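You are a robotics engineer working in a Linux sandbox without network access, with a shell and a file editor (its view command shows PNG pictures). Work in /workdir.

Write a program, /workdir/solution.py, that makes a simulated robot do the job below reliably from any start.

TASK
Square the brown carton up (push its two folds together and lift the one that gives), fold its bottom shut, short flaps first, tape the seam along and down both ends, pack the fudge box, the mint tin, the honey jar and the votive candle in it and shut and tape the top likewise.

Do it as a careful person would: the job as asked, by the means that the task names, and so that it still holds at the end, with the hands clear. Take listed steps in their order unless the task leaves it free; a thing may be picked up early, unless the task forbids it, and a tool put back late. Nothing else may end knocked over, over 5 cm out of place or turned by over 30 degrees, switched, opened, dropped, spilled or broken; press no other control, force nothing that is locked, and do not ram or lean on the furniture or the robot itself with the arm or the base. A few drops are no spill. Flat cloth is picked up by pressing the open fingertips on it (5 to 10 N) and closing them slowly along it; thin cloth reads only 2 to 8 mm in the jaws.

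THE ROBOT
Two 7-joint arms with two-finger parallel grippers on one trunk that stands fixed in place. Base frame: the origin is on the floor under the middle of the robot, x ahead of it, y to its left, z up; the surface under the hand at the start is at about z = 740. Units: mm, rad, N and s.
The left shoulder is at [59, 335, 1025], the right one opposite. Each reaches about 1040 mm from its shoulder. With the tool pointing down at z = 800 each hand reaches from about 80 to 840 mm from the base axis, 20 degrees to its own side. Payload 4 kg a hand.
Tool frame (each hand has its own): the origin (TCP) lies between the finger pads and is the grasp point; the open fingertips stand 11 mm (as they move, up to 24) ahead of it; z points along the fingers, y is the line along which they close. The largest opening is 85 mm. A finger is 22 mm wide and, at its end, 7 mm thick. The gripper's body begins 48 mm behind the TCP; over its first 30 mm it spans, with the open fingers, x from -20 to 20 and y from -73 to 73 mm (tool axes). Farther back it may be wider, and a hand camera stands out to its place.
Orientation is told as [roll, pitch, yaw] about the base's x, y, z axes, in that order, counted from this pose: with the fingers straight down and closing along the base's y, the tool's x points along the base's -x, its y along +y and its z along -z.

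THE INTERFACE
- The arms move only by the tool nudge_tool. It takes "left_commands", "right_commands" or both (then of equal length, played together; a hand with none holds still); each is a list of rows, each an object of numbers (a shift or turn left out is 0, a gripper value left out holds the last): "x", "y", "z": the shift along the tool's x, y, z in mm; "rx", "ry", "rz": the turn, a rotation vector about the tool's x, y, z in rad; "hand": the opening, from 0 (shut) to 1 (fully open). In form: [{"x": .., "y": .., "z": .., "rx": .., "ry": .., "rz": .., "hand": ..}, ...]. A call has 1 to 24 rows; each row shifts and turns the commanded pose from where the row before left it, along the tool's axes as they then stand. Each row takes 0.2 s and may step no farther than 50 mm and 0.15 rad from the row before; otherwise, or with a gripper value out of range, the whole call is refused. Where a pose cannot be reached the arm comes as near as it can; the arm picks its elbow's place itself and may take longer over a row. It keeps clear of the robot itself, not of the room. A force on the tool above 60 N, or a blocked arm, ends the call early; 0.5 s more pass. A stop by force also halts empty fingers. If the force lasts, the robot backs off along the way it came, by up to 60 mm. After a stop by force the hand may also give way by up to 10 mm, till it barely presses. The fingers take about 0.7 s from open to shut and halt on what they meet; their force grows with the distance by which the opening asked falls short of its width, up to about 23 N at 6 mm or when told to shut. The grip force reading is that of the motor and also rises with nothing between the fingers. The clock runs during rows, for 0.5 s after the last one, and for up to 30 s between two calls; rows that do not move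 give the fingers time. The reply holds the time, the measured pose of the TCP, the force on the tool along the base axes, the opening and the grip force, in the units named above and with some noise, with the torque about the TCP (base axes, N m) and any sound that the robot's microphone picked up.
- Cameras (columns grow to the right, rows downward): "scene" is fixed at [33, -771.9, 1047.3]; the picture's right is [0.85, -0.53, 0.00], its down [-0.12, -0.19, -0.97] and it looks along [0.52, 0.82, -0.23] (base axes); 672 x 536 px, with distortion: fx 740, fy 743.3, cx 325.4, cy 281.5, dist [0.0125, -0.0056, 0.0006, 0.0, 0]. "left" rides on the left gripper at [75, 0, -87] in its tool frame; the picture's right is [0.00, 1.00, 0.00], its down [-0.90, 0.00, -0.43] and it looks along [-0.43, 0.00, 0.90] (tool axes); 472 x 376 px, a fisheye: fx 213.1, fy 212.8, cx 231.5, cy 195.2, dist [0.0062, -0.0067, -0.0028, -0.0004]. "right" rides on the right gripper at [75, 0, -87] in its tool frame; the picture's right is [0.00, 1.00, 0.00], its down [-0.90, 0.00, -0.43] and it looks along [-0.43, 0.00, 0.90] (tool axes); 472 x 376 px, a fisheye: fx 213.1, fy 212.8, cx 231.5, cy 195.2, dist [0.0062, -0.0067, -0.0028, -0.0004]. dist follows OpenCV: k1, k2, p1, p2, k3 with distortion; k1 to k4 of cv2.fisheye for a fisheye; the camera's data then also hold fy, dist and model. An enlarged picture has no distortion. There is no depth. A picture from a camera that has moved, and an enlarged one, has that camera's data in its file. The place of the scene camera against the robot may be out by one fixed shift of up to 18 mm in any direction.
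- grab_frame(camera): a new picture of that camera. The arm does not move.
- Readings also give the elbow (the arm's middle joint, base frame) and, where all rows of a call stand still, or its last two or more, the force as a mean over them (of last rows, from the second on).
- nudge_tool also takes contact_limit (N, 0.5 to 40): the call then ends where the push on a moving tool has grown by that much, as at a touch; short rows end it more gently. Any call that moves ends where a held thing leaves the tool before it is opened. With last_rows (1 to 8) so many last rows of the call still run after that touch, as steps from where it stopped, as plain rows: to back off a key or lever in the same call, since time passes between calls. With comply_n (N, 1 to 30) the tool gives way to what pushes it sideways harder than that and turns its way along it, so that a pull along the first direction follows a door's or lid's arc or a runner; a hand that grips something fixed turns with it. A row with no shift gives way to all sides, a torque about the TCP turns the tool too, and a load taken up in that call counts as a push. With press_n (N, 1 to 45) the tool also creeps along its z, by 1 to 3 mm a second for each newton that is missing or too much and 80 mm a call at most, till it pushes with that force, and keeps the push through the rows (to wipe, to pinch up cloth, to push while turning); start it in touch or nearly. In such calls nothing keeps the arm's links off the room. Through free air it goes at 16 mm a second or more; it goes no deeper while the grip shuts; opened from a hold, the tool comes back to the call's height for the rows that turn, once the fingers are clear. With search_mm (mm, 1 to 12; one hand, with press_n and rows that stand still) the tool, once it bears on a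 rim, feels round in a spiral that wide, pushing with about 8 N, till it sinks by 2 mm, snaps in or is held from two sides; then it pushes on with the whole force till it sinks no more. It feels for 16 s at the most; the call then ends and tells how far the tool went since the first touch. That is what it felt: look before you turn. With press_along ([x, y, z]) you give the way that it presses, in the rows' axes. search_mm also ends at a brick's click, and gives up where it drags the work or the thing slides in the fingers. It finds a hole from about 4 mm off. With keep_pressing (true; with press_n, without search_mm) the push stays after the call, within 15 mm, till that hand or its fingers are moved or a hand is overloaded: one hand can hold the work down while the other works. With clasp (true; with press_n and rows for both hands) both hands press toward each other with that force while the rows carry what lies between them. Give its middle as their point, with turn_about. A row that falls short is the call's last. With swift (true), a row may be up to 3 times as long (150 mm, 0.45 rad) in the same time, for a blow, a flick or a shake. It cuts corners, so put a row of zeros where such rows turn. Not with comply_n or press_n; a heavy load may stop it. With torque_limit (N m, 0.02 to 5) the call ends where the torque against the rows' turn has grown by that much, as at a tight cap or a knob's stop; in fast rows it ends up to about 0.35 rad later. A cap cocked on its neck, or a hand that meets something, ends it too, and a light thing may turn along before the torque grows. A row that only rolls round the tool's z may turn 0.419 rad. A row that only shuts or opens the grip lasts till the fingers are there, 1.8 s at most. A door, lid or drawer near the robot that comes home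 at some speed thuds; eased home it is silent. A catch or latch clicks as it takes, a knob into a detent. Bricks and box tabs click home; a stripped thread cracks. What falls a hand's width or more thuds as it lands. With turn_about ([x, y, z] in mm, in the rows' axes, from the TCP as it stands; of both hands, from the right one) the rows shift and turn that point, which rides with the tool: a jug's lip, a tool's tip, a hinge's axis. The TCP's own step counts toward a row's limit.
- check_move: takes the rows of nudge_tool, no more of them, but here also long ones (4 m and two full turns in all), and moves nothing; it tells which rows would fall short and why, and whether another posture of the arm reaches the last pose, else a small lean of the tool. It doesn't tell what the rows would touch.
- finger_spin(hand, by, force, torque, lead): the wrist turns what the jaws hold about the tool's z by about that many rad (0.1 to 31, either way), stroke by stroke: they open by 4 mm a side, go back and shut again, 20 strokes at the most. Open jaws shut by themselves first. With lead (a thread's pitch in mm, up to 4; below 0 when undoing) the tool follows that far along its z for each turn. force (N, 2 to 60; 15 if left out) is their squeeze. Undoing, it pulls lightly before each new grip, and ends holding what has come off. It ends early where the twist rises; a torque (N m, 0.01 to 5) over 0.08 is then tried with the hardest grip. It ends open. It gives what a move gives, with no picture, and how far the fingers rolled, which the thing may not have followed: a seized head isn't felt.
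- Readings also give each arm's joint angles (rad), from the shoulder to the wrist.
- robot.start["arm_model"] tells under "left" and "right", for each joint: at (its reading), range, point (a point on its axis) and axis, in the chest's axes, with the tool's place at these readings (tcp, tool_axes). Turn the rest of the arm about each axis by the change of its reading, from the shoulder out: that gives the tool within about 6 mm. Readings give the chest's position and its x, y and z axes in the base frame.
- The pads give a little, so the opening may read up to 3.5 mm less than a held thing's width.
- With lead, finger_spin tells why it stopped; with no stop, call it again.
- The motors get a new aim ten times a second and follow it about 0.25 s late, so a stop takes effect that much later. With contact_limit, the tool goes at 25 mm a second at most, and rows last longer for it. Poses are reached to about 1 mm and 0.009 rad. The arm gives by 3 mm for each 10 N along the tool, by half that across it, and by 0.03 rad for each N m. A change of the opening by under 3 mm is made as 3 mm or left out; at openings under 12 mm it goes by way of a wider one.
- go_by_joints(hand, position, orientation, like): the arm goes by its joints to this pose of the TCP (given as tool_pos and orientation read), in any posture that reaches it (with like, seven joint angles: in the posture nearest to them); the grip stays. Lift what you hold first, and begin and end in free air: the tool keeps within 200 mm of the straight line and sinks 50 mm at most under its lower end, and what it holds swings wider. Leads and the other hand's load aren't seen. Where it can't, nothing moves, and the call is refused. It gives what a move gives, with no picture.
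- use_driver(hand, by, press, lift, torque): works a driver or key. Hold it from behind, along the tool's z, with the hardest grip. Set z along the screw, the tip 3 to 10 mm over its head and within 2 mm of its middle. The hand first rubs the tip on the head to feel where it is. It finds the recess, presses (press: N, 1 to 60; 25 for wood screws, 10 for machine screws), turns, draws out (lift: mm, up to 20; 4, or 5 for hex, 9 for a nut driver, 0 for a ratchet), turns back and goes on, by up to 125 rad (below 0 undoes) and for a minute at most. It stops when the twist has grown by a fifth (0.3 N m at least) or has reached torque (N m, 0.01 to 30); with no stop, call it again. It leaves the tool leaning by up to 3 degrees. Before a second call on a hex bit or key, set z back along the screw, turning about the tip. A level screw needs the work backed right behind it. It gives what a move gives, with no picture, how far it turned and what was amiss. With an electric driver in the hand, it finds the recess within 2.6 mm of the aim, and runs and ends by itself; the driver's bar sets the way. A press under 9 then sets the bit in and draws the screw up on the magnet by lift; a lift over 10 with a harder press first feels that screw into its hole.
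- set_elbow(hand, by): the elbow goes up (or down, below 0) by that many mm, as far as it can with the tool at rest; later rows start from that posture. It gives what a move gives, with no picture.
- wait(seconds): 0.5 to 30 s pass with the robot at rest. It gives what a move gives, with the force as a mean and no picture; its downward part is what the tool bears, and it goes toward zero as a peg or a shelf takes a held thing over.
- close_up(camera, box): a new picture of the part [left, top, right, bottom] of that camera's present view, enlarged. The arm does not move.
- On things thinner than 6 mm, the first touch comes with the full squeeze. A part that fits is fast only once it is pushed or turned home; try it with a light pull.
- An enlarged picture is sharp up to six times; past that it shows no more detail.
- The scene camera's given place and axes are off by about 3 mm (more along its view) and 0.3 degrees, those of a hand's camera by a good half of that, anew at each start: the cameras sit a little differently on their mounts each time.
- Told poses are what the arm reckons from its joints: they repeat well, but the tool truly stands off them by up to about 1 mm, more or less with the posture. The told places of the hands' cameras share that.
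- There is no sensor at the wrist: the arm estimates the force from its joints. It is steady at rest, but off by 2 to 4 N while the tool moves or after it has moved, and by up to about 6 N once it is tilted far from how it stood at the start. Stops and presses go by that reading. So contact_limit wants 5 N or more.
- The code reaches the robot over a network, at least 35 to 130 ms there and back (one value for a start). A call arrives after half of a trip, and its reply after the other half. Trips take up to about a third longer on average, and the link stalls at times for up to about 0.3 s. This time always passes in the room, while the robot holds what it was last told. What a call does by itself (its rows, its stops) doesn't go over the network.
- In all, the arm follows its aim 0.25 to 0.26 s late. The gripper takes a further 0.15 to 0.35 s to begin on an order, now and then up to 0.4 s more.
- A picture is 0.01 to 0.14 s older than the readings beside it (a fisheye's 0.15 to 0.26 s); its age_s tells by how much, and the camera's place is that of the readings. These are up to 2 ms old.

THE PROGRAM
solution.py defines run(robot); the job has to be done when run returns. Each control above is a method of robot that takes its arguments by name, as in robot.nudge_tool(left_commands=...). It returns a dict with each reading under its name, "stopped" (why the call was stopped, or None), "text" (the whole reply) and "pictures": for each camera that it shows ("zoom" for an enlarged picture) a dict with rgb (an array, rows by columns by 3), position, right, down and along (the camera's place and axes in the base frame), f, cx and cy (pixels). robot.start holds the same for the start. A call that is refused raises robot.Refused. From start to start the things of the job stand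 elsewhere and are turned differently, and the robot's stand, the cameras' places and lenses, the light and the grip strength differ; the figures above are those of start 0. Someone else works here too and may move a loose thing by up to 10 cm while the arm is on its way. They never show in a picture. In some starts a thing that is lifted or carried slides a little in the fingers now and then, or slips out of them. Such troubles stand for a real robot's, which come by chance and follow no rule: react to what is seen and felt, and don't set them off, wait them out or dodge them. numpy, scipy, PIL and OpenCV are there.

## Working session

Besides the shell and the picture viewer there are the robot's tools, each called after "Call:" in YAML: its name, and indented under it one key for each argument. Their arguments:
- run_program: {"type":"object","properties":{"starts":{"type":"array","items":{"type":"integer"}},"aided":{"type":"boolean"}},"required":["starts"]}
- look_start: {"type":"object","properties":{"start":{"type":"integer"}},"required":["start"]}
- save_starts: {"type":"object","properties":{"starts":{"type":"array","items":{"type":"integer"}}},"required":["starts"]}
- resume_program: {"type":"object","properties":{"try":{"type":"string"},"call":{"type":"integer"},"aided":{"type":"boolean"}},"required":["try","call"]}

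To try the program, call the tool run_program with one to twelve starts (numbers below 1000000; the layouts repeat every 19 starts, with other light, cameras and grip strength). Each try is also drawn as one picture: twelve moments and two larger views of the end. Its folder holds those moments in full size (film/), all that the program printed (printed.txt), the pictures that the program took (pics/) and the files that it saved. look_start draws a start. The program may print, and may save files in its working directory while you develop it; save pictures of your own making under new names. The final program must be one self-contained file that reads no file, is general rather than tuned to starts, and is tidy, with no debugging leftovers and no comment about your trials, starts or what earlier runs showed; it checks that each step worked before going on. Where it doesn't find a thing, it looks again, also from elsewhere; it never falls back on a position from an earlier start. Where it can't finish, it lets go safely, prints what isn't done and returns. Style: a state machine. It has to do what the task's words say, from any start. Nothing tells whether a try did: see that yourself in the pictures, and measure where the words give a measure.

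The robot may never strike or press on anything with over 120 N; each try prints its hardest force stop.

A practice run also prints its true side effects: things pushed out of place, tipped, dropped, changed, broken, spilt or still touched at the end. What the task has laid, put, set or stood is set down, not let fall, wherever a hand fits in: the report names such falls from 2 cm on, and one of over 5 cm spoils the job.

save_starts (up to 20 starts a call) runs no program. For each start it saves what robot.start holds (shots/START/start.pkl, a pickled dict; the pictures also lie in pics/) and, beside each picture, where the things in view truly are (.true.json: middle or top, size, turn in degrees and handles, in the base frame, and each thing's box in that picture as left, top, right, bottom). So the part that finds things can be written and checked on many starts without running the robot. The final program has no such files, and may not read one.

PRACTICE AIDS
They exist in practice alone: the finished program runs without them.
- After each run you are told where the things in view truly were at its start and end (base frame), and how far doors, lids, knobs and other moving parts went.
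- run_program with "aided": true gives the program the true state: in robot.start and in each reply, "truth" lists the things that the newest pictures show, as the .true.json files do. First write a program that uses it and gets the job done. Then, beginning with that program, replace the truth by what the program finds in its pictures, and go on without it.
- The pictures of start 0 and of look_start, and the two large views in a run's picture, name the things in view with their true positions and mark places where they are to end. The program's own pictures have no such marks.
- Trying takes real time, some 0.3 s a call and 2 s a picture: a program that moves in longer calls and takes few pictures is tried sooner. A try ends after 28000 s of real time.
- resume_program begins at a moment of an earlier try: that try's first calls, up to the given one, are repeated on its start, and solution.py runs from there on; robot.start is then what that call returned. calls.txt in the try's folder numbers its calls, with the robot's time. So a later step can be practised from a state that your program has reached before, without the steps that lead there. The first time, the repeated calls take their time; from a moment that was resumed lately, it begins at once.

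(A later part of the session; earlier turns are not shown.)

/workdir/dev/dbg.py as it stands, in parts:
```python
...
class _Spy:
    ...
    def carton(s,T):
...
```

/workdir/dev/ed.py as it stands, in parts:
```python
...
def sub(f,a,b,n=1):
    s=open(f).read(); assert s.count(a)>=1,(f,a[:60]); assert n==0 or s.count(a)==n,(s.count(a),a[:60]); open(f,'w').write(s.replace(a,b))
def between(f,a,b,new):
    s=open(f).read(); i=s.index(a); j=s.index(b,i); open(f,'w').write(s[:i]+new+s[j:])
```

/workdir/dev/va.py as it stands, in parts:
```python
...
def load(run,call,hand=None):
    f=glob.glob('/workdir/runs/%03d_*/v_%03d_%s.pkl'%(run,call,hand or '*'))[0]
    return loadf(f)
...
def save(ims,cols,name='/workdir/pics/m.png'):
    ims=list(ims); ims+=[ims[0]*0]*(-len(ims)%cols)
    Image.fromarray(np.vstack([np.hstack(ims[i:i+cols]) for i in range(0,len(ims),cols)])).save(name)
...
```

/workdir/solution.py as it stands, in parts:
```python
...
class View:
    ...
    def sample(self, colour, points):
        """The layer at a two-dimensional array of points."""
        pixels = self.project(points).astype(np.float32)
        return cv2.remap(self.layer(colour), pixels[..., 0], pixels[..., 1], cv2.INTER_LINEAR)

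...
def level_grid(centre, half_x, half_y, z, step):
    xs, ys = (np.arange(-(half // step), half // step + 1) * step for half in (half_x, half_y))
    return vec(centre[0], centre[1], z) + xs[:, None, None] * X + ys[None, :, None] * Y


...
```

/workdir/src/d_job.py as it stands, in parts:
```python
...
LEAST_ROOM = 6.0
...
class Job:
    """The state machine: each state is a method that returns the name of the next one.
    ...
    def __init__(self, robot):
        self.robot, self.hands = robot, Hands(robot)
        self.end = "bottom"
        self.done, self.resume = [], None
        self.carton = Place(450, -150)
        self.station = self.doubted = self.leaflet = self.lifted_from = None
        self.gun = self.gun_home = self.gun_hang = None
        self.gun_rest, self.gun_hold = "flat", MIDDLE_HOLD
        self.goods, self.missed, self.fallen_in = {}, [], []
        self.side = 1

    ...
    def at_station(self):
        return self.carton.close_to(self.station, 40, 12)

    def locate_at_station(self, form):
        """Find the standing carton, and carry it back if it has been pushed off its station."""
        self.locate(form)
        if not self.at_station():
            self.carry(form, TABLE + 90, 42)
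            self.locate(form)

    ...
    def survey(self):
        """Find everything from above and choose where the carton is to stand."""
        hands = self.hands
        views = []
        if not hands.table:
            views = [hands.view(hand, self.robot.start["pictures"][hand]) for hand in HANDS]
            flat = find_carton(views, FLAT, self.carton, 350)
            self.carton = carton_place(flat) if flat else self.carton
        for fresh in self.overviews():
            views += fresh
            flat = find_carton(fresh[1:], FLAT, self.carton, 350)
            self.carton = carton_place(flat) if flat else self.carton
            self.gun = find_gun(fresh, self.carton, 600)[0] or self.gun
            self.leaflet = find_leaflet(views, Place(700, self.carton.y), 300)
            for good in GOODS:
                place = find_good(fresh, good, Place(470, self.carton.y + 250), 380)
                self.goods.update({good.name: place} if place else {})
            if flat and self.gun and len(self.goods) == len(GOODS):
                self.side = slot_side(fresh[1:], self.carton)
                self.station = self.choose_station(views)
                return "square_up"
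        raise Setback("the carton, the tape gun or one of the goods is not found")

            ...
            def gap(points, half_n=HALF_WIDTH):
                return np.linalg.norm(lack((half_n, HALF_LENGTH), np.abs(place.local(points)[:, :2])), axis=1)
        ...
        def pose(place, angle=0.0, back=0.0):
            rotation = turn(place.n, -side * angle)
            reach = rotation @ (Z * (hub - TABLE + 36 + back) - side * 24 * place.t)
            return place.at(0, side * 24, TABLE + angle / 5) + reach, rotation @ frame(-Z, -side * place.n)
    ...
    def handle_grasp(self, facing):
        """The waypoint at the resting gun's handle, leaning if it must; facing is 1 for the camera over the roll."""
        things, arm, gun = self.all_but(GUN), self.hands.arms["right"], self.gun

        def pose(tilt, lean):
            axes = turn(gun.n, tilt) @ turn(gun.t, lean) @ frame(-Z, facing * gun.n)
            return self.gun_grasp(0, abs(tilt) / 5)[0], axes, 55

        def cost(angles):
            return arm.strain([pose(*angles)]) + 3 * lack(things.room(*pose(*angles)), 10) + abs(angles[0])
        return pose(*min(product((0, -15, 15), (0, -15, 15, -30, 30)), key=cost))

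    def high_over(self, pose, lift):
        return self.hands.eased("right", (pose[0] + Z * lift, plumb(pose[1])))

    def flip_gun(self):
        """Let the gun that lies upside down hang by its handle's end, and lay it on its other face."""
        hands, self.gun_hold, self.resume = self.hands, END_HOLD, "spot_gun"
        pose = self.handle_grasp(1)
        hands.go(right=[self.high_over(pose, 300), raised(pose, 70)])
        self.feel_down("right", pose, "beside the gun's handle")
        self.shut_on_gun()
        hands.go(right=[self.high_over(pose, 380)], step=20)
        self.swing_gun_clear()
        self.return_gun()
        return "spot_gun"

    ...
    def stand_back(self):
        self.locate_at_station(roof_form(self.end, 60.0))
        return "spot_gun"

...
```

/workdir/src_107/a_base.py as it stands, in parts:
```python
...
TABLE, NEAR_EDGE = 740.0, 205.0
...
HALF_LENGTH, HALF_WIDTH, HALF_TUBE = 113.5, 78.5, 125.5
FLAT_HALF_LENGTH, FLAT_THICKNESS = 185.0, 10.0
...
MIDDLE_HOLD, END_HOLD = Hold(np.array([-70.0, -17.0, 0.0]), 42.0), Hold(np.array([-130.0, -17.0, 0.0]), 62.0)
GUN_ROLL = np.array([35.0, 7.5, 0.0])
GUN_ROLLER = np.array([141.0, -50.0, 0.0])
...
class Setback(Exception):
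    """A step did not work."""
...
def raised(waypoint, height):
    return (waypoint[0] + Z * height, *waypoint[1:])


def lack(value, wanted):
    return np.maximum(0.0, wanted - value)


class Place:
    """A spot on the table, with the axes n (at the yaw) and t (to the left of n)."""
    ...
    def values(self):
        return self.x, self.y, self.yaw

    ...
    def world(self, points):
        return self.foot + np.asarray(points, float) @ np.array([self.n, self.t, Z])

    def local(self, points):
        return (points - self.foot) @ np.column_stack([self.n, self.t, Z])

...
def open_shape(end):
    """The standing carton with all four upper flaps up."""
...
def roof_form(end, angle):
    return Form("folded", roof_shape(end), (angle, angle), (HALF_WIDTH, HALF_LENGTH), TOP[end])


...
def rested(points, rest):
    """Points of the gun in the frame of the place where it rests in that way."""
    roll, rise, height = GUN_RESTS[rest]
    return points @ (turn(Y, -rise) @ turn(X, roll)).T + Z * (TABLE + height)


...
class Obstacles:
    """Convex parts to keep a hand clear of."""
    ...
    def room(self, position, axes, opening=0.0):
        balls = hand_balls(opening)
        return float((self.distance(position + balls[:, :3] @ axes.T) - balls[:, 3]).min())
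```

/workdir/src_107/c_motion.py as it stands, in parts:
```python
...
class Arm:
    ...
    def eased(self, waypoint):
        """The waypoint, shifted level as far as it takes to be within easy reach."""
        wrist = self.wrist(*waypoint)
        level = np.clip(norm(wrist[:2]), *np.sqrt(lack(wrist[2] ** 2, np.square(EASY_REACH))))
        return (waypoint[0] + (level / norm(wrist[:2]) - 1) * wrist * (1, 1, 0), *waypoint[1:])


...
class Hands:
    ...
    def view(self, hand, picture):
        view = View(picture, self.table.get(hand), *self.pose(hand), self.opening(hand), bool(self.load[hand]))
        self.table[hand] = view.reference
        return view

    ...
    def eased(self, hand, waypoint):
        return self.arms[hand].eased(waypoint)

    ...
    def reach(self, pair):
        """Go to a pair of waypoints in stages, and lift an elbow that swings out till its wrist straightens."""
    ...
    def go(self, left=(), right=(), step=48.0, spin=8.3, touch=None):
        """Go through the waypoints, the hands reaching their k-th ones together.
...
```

View /workdir/runs/107_start251/film.png

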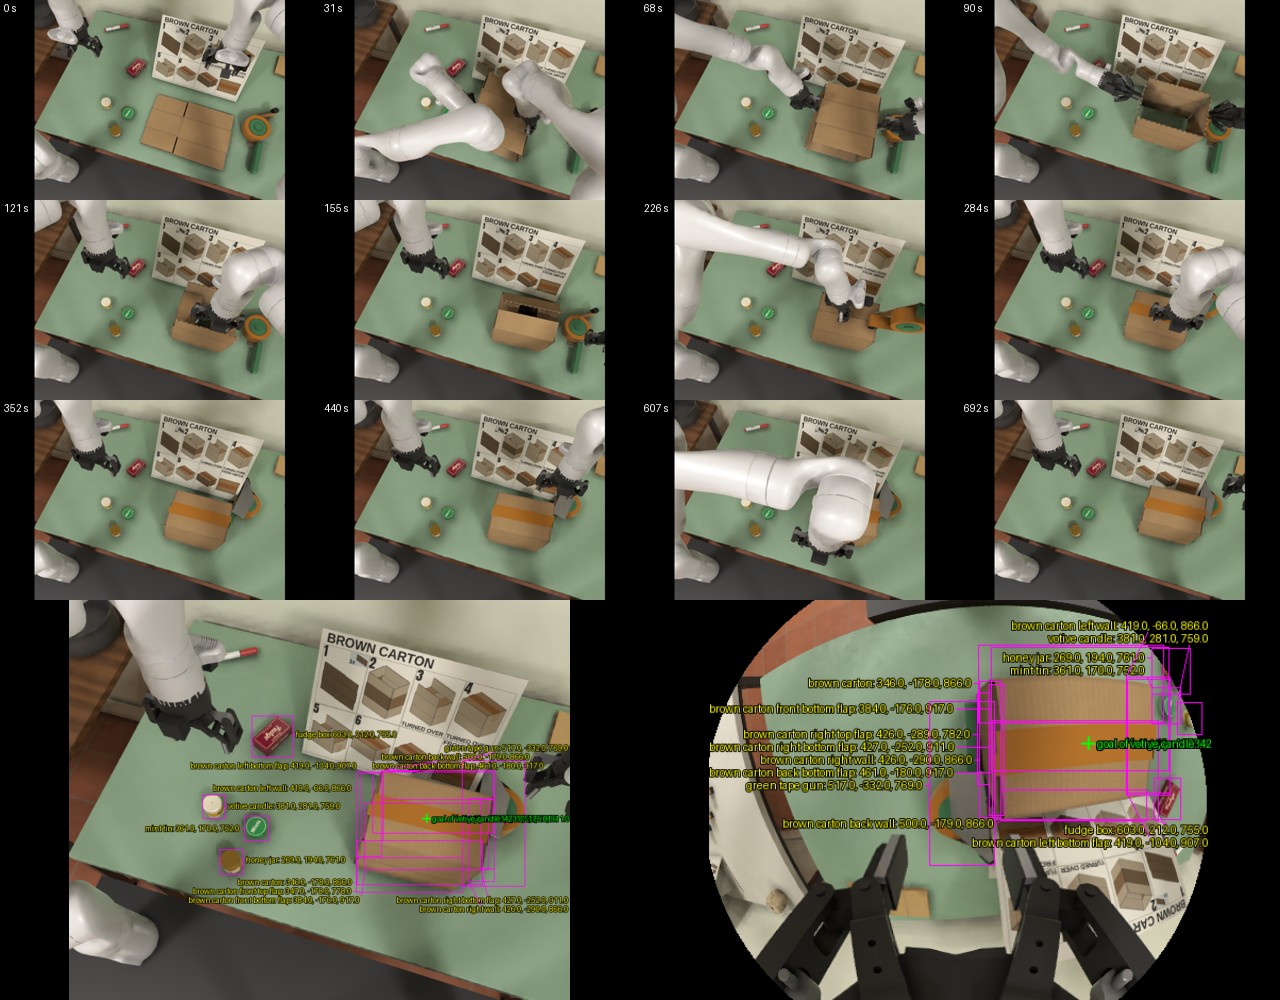

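View /workdir/pics/m.png

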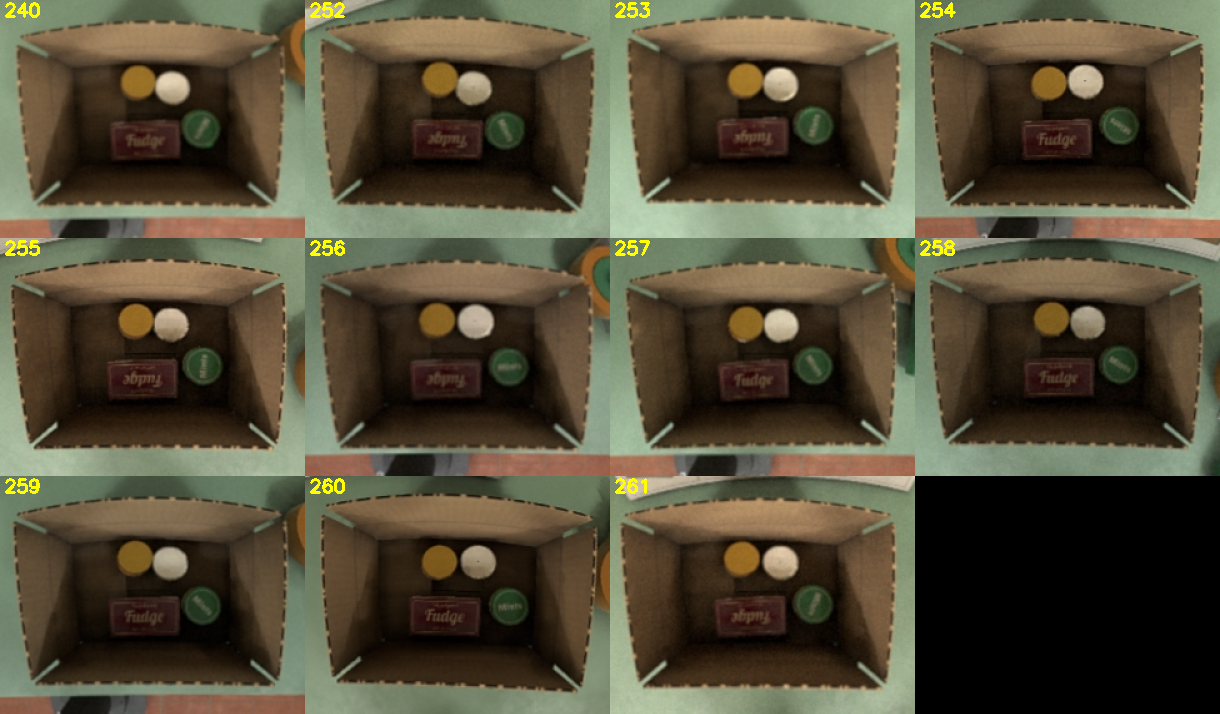

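View /workdir/pics/m2.png

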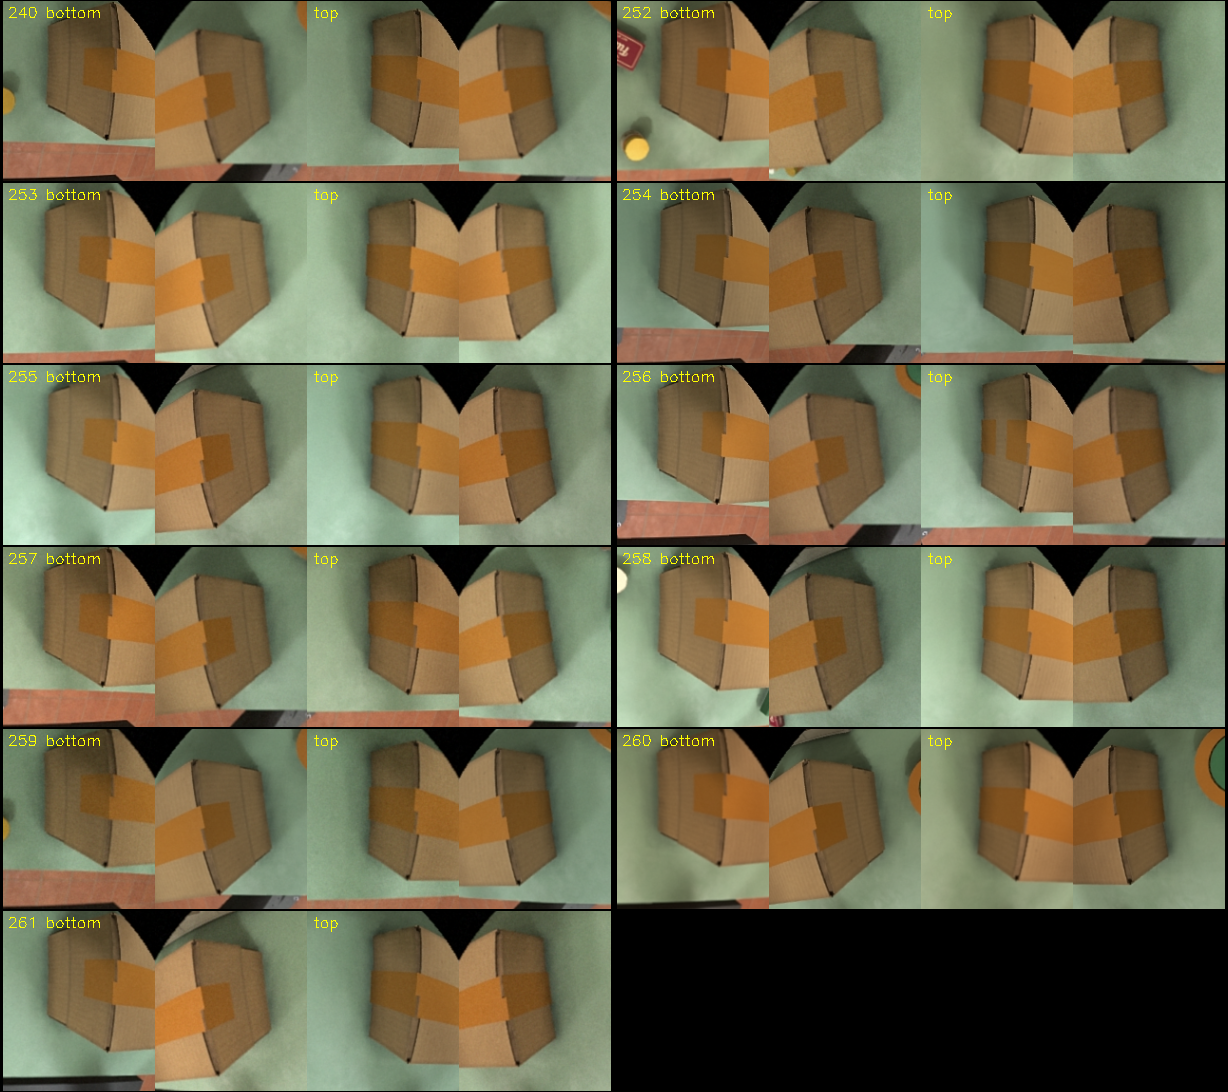

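```bash
cd /workdir; sed -n 476,486p src/d_job.py; grep -n "def tape(self)" -A42 src/d_job.py | cut -d- -f2-; grep -n "def choose_station" -A28 src/d_job.py | cut -d- -f2-; grep -n "^class Obstacles" -A42 src/*.py | cut -d- -f3-; grep -n "def clasp" -A14 src/*.py | cut -d- -f3-; grep -n "^GUN_\|_HOLD =" src/*.py | cut -c1-150; sed -n 150,190p runs/107_start251/calls.txt | cut -c1-110; cd dev; python3 - <<'E'
from PIL import Image
d='/workdir/runs/107_start251/pics/'
ims=[Image.open(d+n) for n in ('248_right.png','251_right.png','261_right.png')]
o=Image.new('RGB',(472*3,376))
for i,im in enumerate(ims): o.paste(im,(472*i,0))
o.save('/workdir/pics/m3.png')
E
```

```text
        return grip + (150 - point[0]) * (gun.n * (1 - cos(swing)) + Z * sin(swing)), frame(-Z, -gun.n)

    def gun_carried(self):
        return self.hands.eased("right", (vec(480, self.carton.y - 350, TABLE + 430), frame(-Z, X)))

    def swing_gun_clear(self):
        """Take the hanging gun away from the carton, and only then turn it."""
        position, axes = self.gun_carried()
        self.hands.go(right=[(position, self.hands.aim["right"][1]), (position, axes)], spin=7)

    def over_gun(self, lift):
758:    def tape(self):
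        """Take the gun, tape the seam unless that is done, and lay the gun back where it was."""
        self.resume = "spot_gun"
        self.take_gun()
        if f"tape the {self.end}" not in self.done:
            self.tip_gun()
            self.see_carton("left", roof_form(self.end, 60.0))
            if not self.at_station():
                self.resume = "stand_back"
                raise Setback("the carton has been pushed off its station")
            self.measure_gun()
            self.lay_tape()
        self.return_gun()
        return "check_tape"

    def stand_back(self):
        self.locate_at_station(roof_form(self.end, 60.0))
        return "spot_gun"

    def check_tape(self):
        """See that the tape lies along the whole seam and down both ends."""
        hands, level = self.hands, TOP[self.end]
        self.locate(roof_form(self.end, 90.0))
        carton = self.carton
        parts = {"seam": (hands.look("right")[0], np.arange(-100, 101, 5), (level,))}
        hands.both([[above(carton.at(0, SIDE[hand] * 270, level), 170) for hand in HANDS]])
        for hand, view in zip(HANDS, hands.look(*HANDS)):
            parts[hand + " end"] = view, (SIDE[hand] * HALF_LENGTH,), level - np.arange(12, 33, 4)
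        for name, (view, ts, zs) in parts.items():
            if taped_share(view, carton, ts, zs) < 0.97:
                self.resume = "spot_gun"
                raise Setback(f"the tape does not lie on the {name}")
        self.tick(f"tape the {self.end}")
        if self.gun_home:
            return "spot_gun"
        return "turn_over" if self.end == "bottom" else "finish"

    # ------------------------------------------------------------ packing

    def grip_height(self, good):
        """How high over a good's foot the TCP holds it."""
        return max(good.height - 28, 4) + (4 if good.length else 0) + finger_length(good.width)

235:    def choose_station(self, views):
        """The place with the most room for the carton and the hands, well within reach."""
        grid = level_grid((450, -200), 300, 330, TABLE, 5)
        bare = np.max([view.sample("table", grid) * view.sample("seen", grid) for view in views], axis=0)
        inside = np.all(np.abs(self.carton.local(grid)[..., :2]) < (HALF_TUBE + 8, FLAT_HALF_LENGTH + 8), axis=-1)
        taken = grid[cv2.blur(np.maximum(bare, inside).astype(np.float32), (3, 3)) < 0.4]
        goods = np.array([place.foot for place in self.goods.values()])
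        gun = self.gun.world([GUN_ROLL, MIDDLE_HOLD.point, GUN_ROLLER])
        leaflet = self.leaflet.world(slab((0,), range(-210, 211, 30), (0,))) if self.leaflet else None

        def cost(place):
            def gap(points, half_n=HALF_WIDTH):
                return np.linalg.norm(lack((half_n, HALF_LENGTH), np.abs(place.local(points)[:, :2])), axis=1)
            total = ((place.x - 440) / 10) ** 2 + ((place.y + 200) / 12) ** 2
            total += 5 * (gap(taken, HALF_TUBE) < 6).sum()
            total += (lack(gap(goods), 90) ** 2).sum() / 4 + (lack(gap(gun), (115, 110, 60)) ** 2).sum() / 4
            return total + (0 if leaflet is None else lack(gap(leaflet).min(), 105) ** 2 / 6)
        return min((Place(x, y) for x in range(370, 521, 10) for y in range(-330, -99, 10)), key=cost)

    # ------------------------------------------------------------ erecting

    def fold_fingers(self, stance, lifted, backed, lift_lean=4.0, back_lean=0.0):
        """Both hands' waypoints with the fingers' inner edges at two points (along, height).

        The stance is how far beyond the folds' middle the fingers are, and how far they pitch.
        """
        carton, (offset, pitch), pair = self.carton, stance, []
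        along = carton.t * self.side
        for (v, z), lean, outward in ((lifted, lift_lean, along), (backed, back_lean, -along)):
src/a_base.py:353:class Obstacles:
    """Convex parts to keep a hand clear of."""

    def __init__(self, parts):
        self.faces = [np.unique(ConvexHull(points).equations.round(4), axis=0) for points, _ in parts]

    def distance(self, points):
        return np.min([(points @ f[:, :3].T + f[:, 3]).max(axis=1) for f in self.faces], axis=0)

    def room(self, position, axes, opening=0.0):
        balls = hand_balls(opening)
        return float((self.distance(position + balls[:, :3] @ axes.T) - balls[:, 3]).min())


src/c_motion.py:248:def clasp(point, along, gap, camera, slant):
    """Both shut hands at the carton's end walls, their fingers slanted about the camera's side."""
    outward, pair = np.cross(camera, along), []
    for side in (1, -1):
        axes = frame(-side * along * cos(slant) - outward * sin(slant), camera)
        upper_edge = 7 * (outward * cos(slant) - side * along * sin(slant))
        pair.append(tip_at(point + side * along * (HALF_LENGTH + gap) + 7 * outward - upper_edge, axes))
    return pair


src/a_base.py:40:MIDDLE_HOLD, END_HOLD = Hold(np.array([-70.0, -17.0, 0.0]), 42.0), Hold(np.array([-130.0, -17.0, 0.0]), 62.0)
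src/a_base.py:41:GUN_ROLL = np.array([35.0, 7.5, 0.0])
src/a_base.py:42:GUN_ROLLER = np.array([141.0, -50.0, 0.0])
src/a_base.py:43:GUN_HANG = (-59.0, 17.5, 60.5, 45.4)
src/a_base.py:46:GUN_RESTS = {"flat": (0, 0, 29.0), "flipped": (180, 4, 27.0),
src/a_base.py:298:GUN_PARTS = ((drum(GUN_ROLL, 54, -24, 24), "tape"),
src/a_base.py:302:GUN_PLATE = np.array([(n, t, z) for n, t in ((-40, 21), (66, 21), (148, -47), (140, -57), (-40, -35))
150 301.3 s grab_frame
151 302.8 s wait
152 302.8 s grab_frame
153 305.5 s nudge_tool
154 306.5 s wait
155 306.6 s grab_frame
156 306.7 s grab_frame
157 315.6 s nudge_tool
158 316.4 s nudge_tool
159 317.5 s wait
160 317.5 s grab_frame
161 319.0 s wait
162 320.0 s nudge_tool
163 321.7 s nudge_tool
164 322.7 s nudge_tool
165 327.7 s nudge_tool
166 328.7 s wait
167 328.8 s grab_frame
168 328.9 s grab_frame
169 332.5 s nudge_tool
170 333.5 s wait
171 333.6 s grab_frame
172 333.7 s grab_frame
173 337.2 s nudge_tool
174 339.4 s nudge_tool
175 340.3 s set_elbow
176 345.5 s go_by_joints
177 347.8 s nudge_tool
178 348.9 s wait
179 349.0 s grab_frame
180 350.8 s nudge_tool
181 351.9 s wait
182 351.9 s grab_frame
183 355.0 s nudge_tool
184 356.1 s wait
185 357.0 s nudge_tool
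186 359.0 s nudge_tool
187 359.9 s nudge_tool
188 365.3 s nudge_tool
189 366.1 s nudge_tool
190 367.1 s wait
```

View /workdir/pics/m3.png

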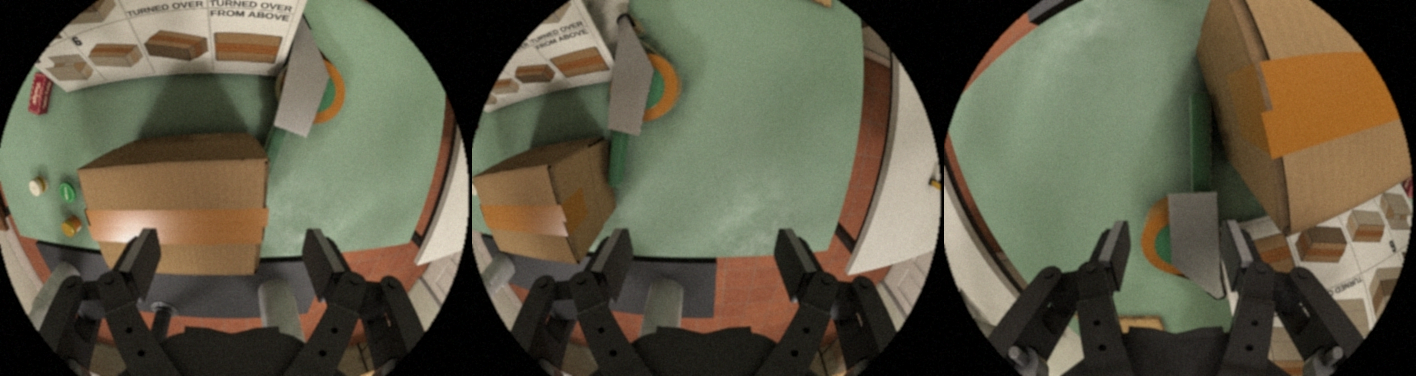

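```bash
cd /workdir/dev; cat > e108.py <<'E'
from ed import *
sub(D,'self.station = self.doubted = self.leaflet = self.lifted_from = None','self.station = self.doubted = self.taken = self.leaflet = self.lifted_from = None')
sub(D,'''                self.station = self.choose_station(views)
''','''                self.taken = self.taken_spots(views)
                self.station = self.choose_station()
''')
between(D,'    def choose_station(self, views):','        leaflet = self.leaflet.world(','''    def taken_spots(self, views):
        """The spots on the table where something other than the flat carton is."""
        grid = level_grid((450, -200), 300, 330, TABLE, 5)
        bare = np.max([view.sample("table", grid) * view.sample("seen", grid) for view in views], axis=0)
        inside = np.all(np.abs(self.carton.local(grid)[..., :2]) < (HALF_TUBE + 8, FLAT_HALF_LENGTH + 8), axis=-1)
        return grid[cv2.blur(np.maximum(bare, inside).astype(np.float32), (3, 3)) < 0.4]

    def choose_station(self):
        """The place with the most room for the carton and the hands, well within reach."""
        goods = np.array([place.foot for place in self.goods.values()]).reshape(-1, 3)
        guns = [place.world([rested(point, rest) for point in (GUN_ROLL, MIDDLE_HOLD.point, GUN_ROLLER)])
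                for place, rest in ((self.gun, self.gun_rest), (self.gun_home, "flat")) if place]
''')
sub(D,'''            total += 5 * (gap(taken, HALF_TUBE) < 6).sum()
            total += (lack(gap(goods), 90) ** 2).sum() / 4 + (lack(gap(gun), (115, 110, 60)) ** 2).sum() / 4
''','''            total += 5 * (gap(self.taken, HALF_TUBE) < 6).sum() + (lack(gap(goods), 90) ** 2).sum() / 4
            total += sum((lack(gap(gun), (115, 110, 60)) ** 2).sum() for gun in guns) / 4
''')
sub(D,'''        return pose(*min(product((0, -15, 15), (0, -15, 15, -30, 30)), key=cost))
''','''        best = pose(*min(product((0, -15, 15), (0, -15, 15, -30, 30)), key=cost))
        self.claim_room(best)
        return best

    def claim_room(self, waypoint):
        """Have the carton stood elsewhere if it is in the way of a hand at the gun."""
        if Obstacles(open_shape(self.end)(*self.carton.values)).room(*waypoint) < -LEAST_ROOM:
            self.station = self.choose_station()
            if not self.at_station():
                self.resume = "stand_back"
                raise Setback("the tape gun lies too close to the carton")
''')
sub(D,'''        hands.go(right=[self.high_over(pose, 300), raised(pose, 70)])
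''','''        hands.go(right=[self.high_over(pose, 300), hands.eased("right", raised(pose, 160))])
''')
sub(D,'''    def stand_back(self):
        self.locate_at_station(roof_form(self.end, 60.0))
''','''    def stand_back(self):
        self.locate_at_station(roof_form(self.end, 90.0 if f"tape the {self.end}" in self.done else 60.0))
''')
E
python3 e108.py; python3 b.py final; cd ..; awk 'length>120' solution.py; grep -n "def rested" -A6 src/a_base.py; grep -n "self.goods" src/d_job.py | cut -c1-140; grep -n "def eased" -A18 src/c_motion.py
cat > dev/t108.py <<'E'
import sys,pickle,glob,time
sys.path.insert(0,'/workdir'); import solution as S, numpy as np
f=sorted(glob.glob('/workdir/shots/*/start.pkl'))[0]
class R:
    start=pickle.load(open(f,'rb'))
    class Refused(Exception): pass
def job(c,g,rest='flat',end='bottom',goods=(),leaf=None,home=None):
    j=S.Job(R()); j.carton=j.station=S.Place(*c); j.gun=S.Place(*g); j.gun_rest=rest; j.end=end; j.taken=np.zeros((0,3))
    j.goods={k.name:S.Place(*p) for k,p in zip(S.GOODS,goods)}; j.leaflet=leaf and S.Place(*leaf); j.gun_home=home and S.Place(*home); return j
def test(j,facing):
    t=time.time()
    try: p=j.handle_grasp(facing); print('ok room %.0f'%S.Obstacles(S.open_shape(j.end)(*j.carton.values)).room(*p), j.station.values, '%.2f'%(time.time()-t))
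    except S.Setback as e: print(e,j.station.values,'%.2f'%(time.time()-t))
for c,g in (((430,-180,0),(415,-397,-4)),((440,-260,0),(513,-517,8)),((433,-171,0),(551,-400,23)),((440,-190,0),(573,-411,-6)),((450,-238,0),(391,-519,-16)),((423,-259,0),(430,-526,24))):
    test(job(c,g),-1); test(job(c,g,end='top'),-1)
G=((603,212),(361,170),(269,194),(381,281))
j=job((423,-178,0),(517,-332,-5),'flipped',goods=G,leaf=(671,-88,0),home=(415,-397,-4)); j.gun_hold=S.END_HOLD; test(j,1); j.carton=j.station; test(j,1)
j=job((423,-178,0),(517,-332,-5),'flipped',end='top',leaf=(671,-88,0),home=(415,-397,-4)); j.gun_hold=S.END_HOLD; test(j,1); j.carton=j.station; test(j,1)
E
python3 dev/t108.py
```

```text
306:def rested(points, rest):
307-    """Points of the gun in the frame of the place where it rests in that way."""
308-    roll, rise, height = GUN_RESTS[rest]
309-    return points @ (turn(Y, -rise) @ turn(X, roll)).T + Z * (TABLE + height)
310-
311-
312-def gun_shape(rest):
29:        self.goods, self.missed, self.fallen_in = {}, [], []
98:            if good.name in self.goods and good != without:
99:                parts += good_shape(good)(*self.goods[good.name].values)
211:                self.goods.update({good.name: place} if place else {})
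212:            if flat and self.gun and len(self.goods) == len(GOODS):
245:        goods = np.array([place.foot for place in self.goods.values()]).reshape(-1, 3)
821:        return self.goods[good.name].at(0, 0, TABLE + self.grip_height(good)), self.axes_at(good, heading(yaw))
837:        things, place = self.all_but(good), self.goods[good.name]
864:            before = self.goods.pop(good.name)
869:            self.goods[good.name] = place
884:        place, pose = self.goods[good.name], self.pick_pose(good, yaw)
904:        things, top = self.all_but(good), self.goods[good.name].at(0, 0, TABLE + good.height)
926:        self.goods[good.name] = Place(*(top + heading(yaw) * DRAG)[:2], self.goods[good.name].yaw)
958:                self.goods[good.name] = place
961:            before = self.goods[other.name]
962:            self.goods[other.name] = find_good(views, other, before, 130, self.all_but(other)) or before
966:        self.goods[good.name] = place
1032:        self.goods[good.name] = spot
1076:        things, rough = self.all_but(good), self.goods[good.name]
1081:        del self.goods[good.name]
1090:        self.goods[good.name] = spot
1098:        if good.name not in self.goods:
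1112:        del self.goods[good.name]
35:    def eased(self, waypoint):
36-        """The waypoint, shifted level as far as it takes to be within easy reach."""
37-        wrist = self.wrist(*waypoint)
38-        level = np.clip(norm(wrist[:2]), *np.sqrt(lack(wrist[2] ** 2, np.square(EASY_REACH))))
39-        return (waypoint[0] + (level / norm(wrist[:2]) - 1) * wrist * (1, 1, 0), *waypoint[1:])
40-
41-
42-class Leg:
43-    """The way between two waypoints: a straight line, a swing of the fingers and a twist about them."""
44-
45-    def __init__(self, start, end):
46-        self.start, self.end = start, end
47-        axis = np.cross(start[1][:, 2], end[1][:, 2])
48-        self.axis = axis if norm(axis) > 1e-9 else X
49-        self.swing = math.degrees(math.atan2(norm(axis), start[1][:, 2] @ end[1][:, 2]))
50-        self.twist = bearing((turn(self.axis, self.swing) @ start[1]).T @ end[1][:, 0])
51-        self.length = norm(end[0] - start[0])
52-
53-    @property
--
144:    def eased(self, hand, waypoint):
145-        return self.arms[hand].eased(waypoint)
146-
147-    def strain(self, pairs):
148-        return sum(self.arms[hand].strain(way) for hand, way in zip(HANDS, zip(*pairs)))
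149-
150-    def shifted(self, hand, shift, *opening):
151-        return (self.aim[hand][0] + shift, self.aim[hand][1], *opening)
152-
153-    def both(self, pairs, **options):
154-        """Go through pairs of (left, right) waypoints."""
155-        return self.go([pair[0] for pair in pairs], [pair[1] for pair in pairs], **options)
156-
157-    def reach(self, pair):
158-        """Go to a pair of waypoints in stages, and lift an elbow that swings out till its wrist straightens."""
159-        legs = [self.legs(hand, [waypoint])[0] for hand, waypoint in zip(HANDS, pair)]
160-        for share in (1 / 3, 2 / 3, 1):
161-            self.both([[leg.pose(share) for leg in legs]])
162-            for hand in HANDS:
ok room 46 (430.0, -180.0, 0.0) 0.01
ok room 46 (430.0, -180.0, 0.0) 0.01
ok room 101 (440.0, -260.0, 0.0) 0.01
ok room 101 (440.0, -260.0, 0.0) 0.01
ok room 93 (433.0, -171.0, 0.0) 0.01
ok room 93 (433.0, -171.0, 0.0) 0.01
ok room 48 (440.0, -190.0, 0.0) 0.01
ok room 48 (440.0, -190.0, 0.0) 0.01
ok room 97 (450.0, -238.0, 0.0) 0.01
ok room 97 (450.0, -238.0, 0.0) 0.01
ok room 133 (423.0, -259.0, 0.0) 0.01
ok room 133 (423.0, -259.0, 0.0) 0.01
the tape gun lies too close to the carton (440.0, -100.0, 0.0) 0.03
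ok room 21 (440.0, -100.0, 0.0) 0.01
the tape gun lies too close to the carton (440.0, -100.0, 0.0) 0.03
ok room 21 (440.0, -100.0, 0.0) 0.01
```

```bash
cd /workdir; python3 -m py_compile solution.py && cp solution.py dev/final_108.py && cp -r src src_108
```

```text
(no output)
```

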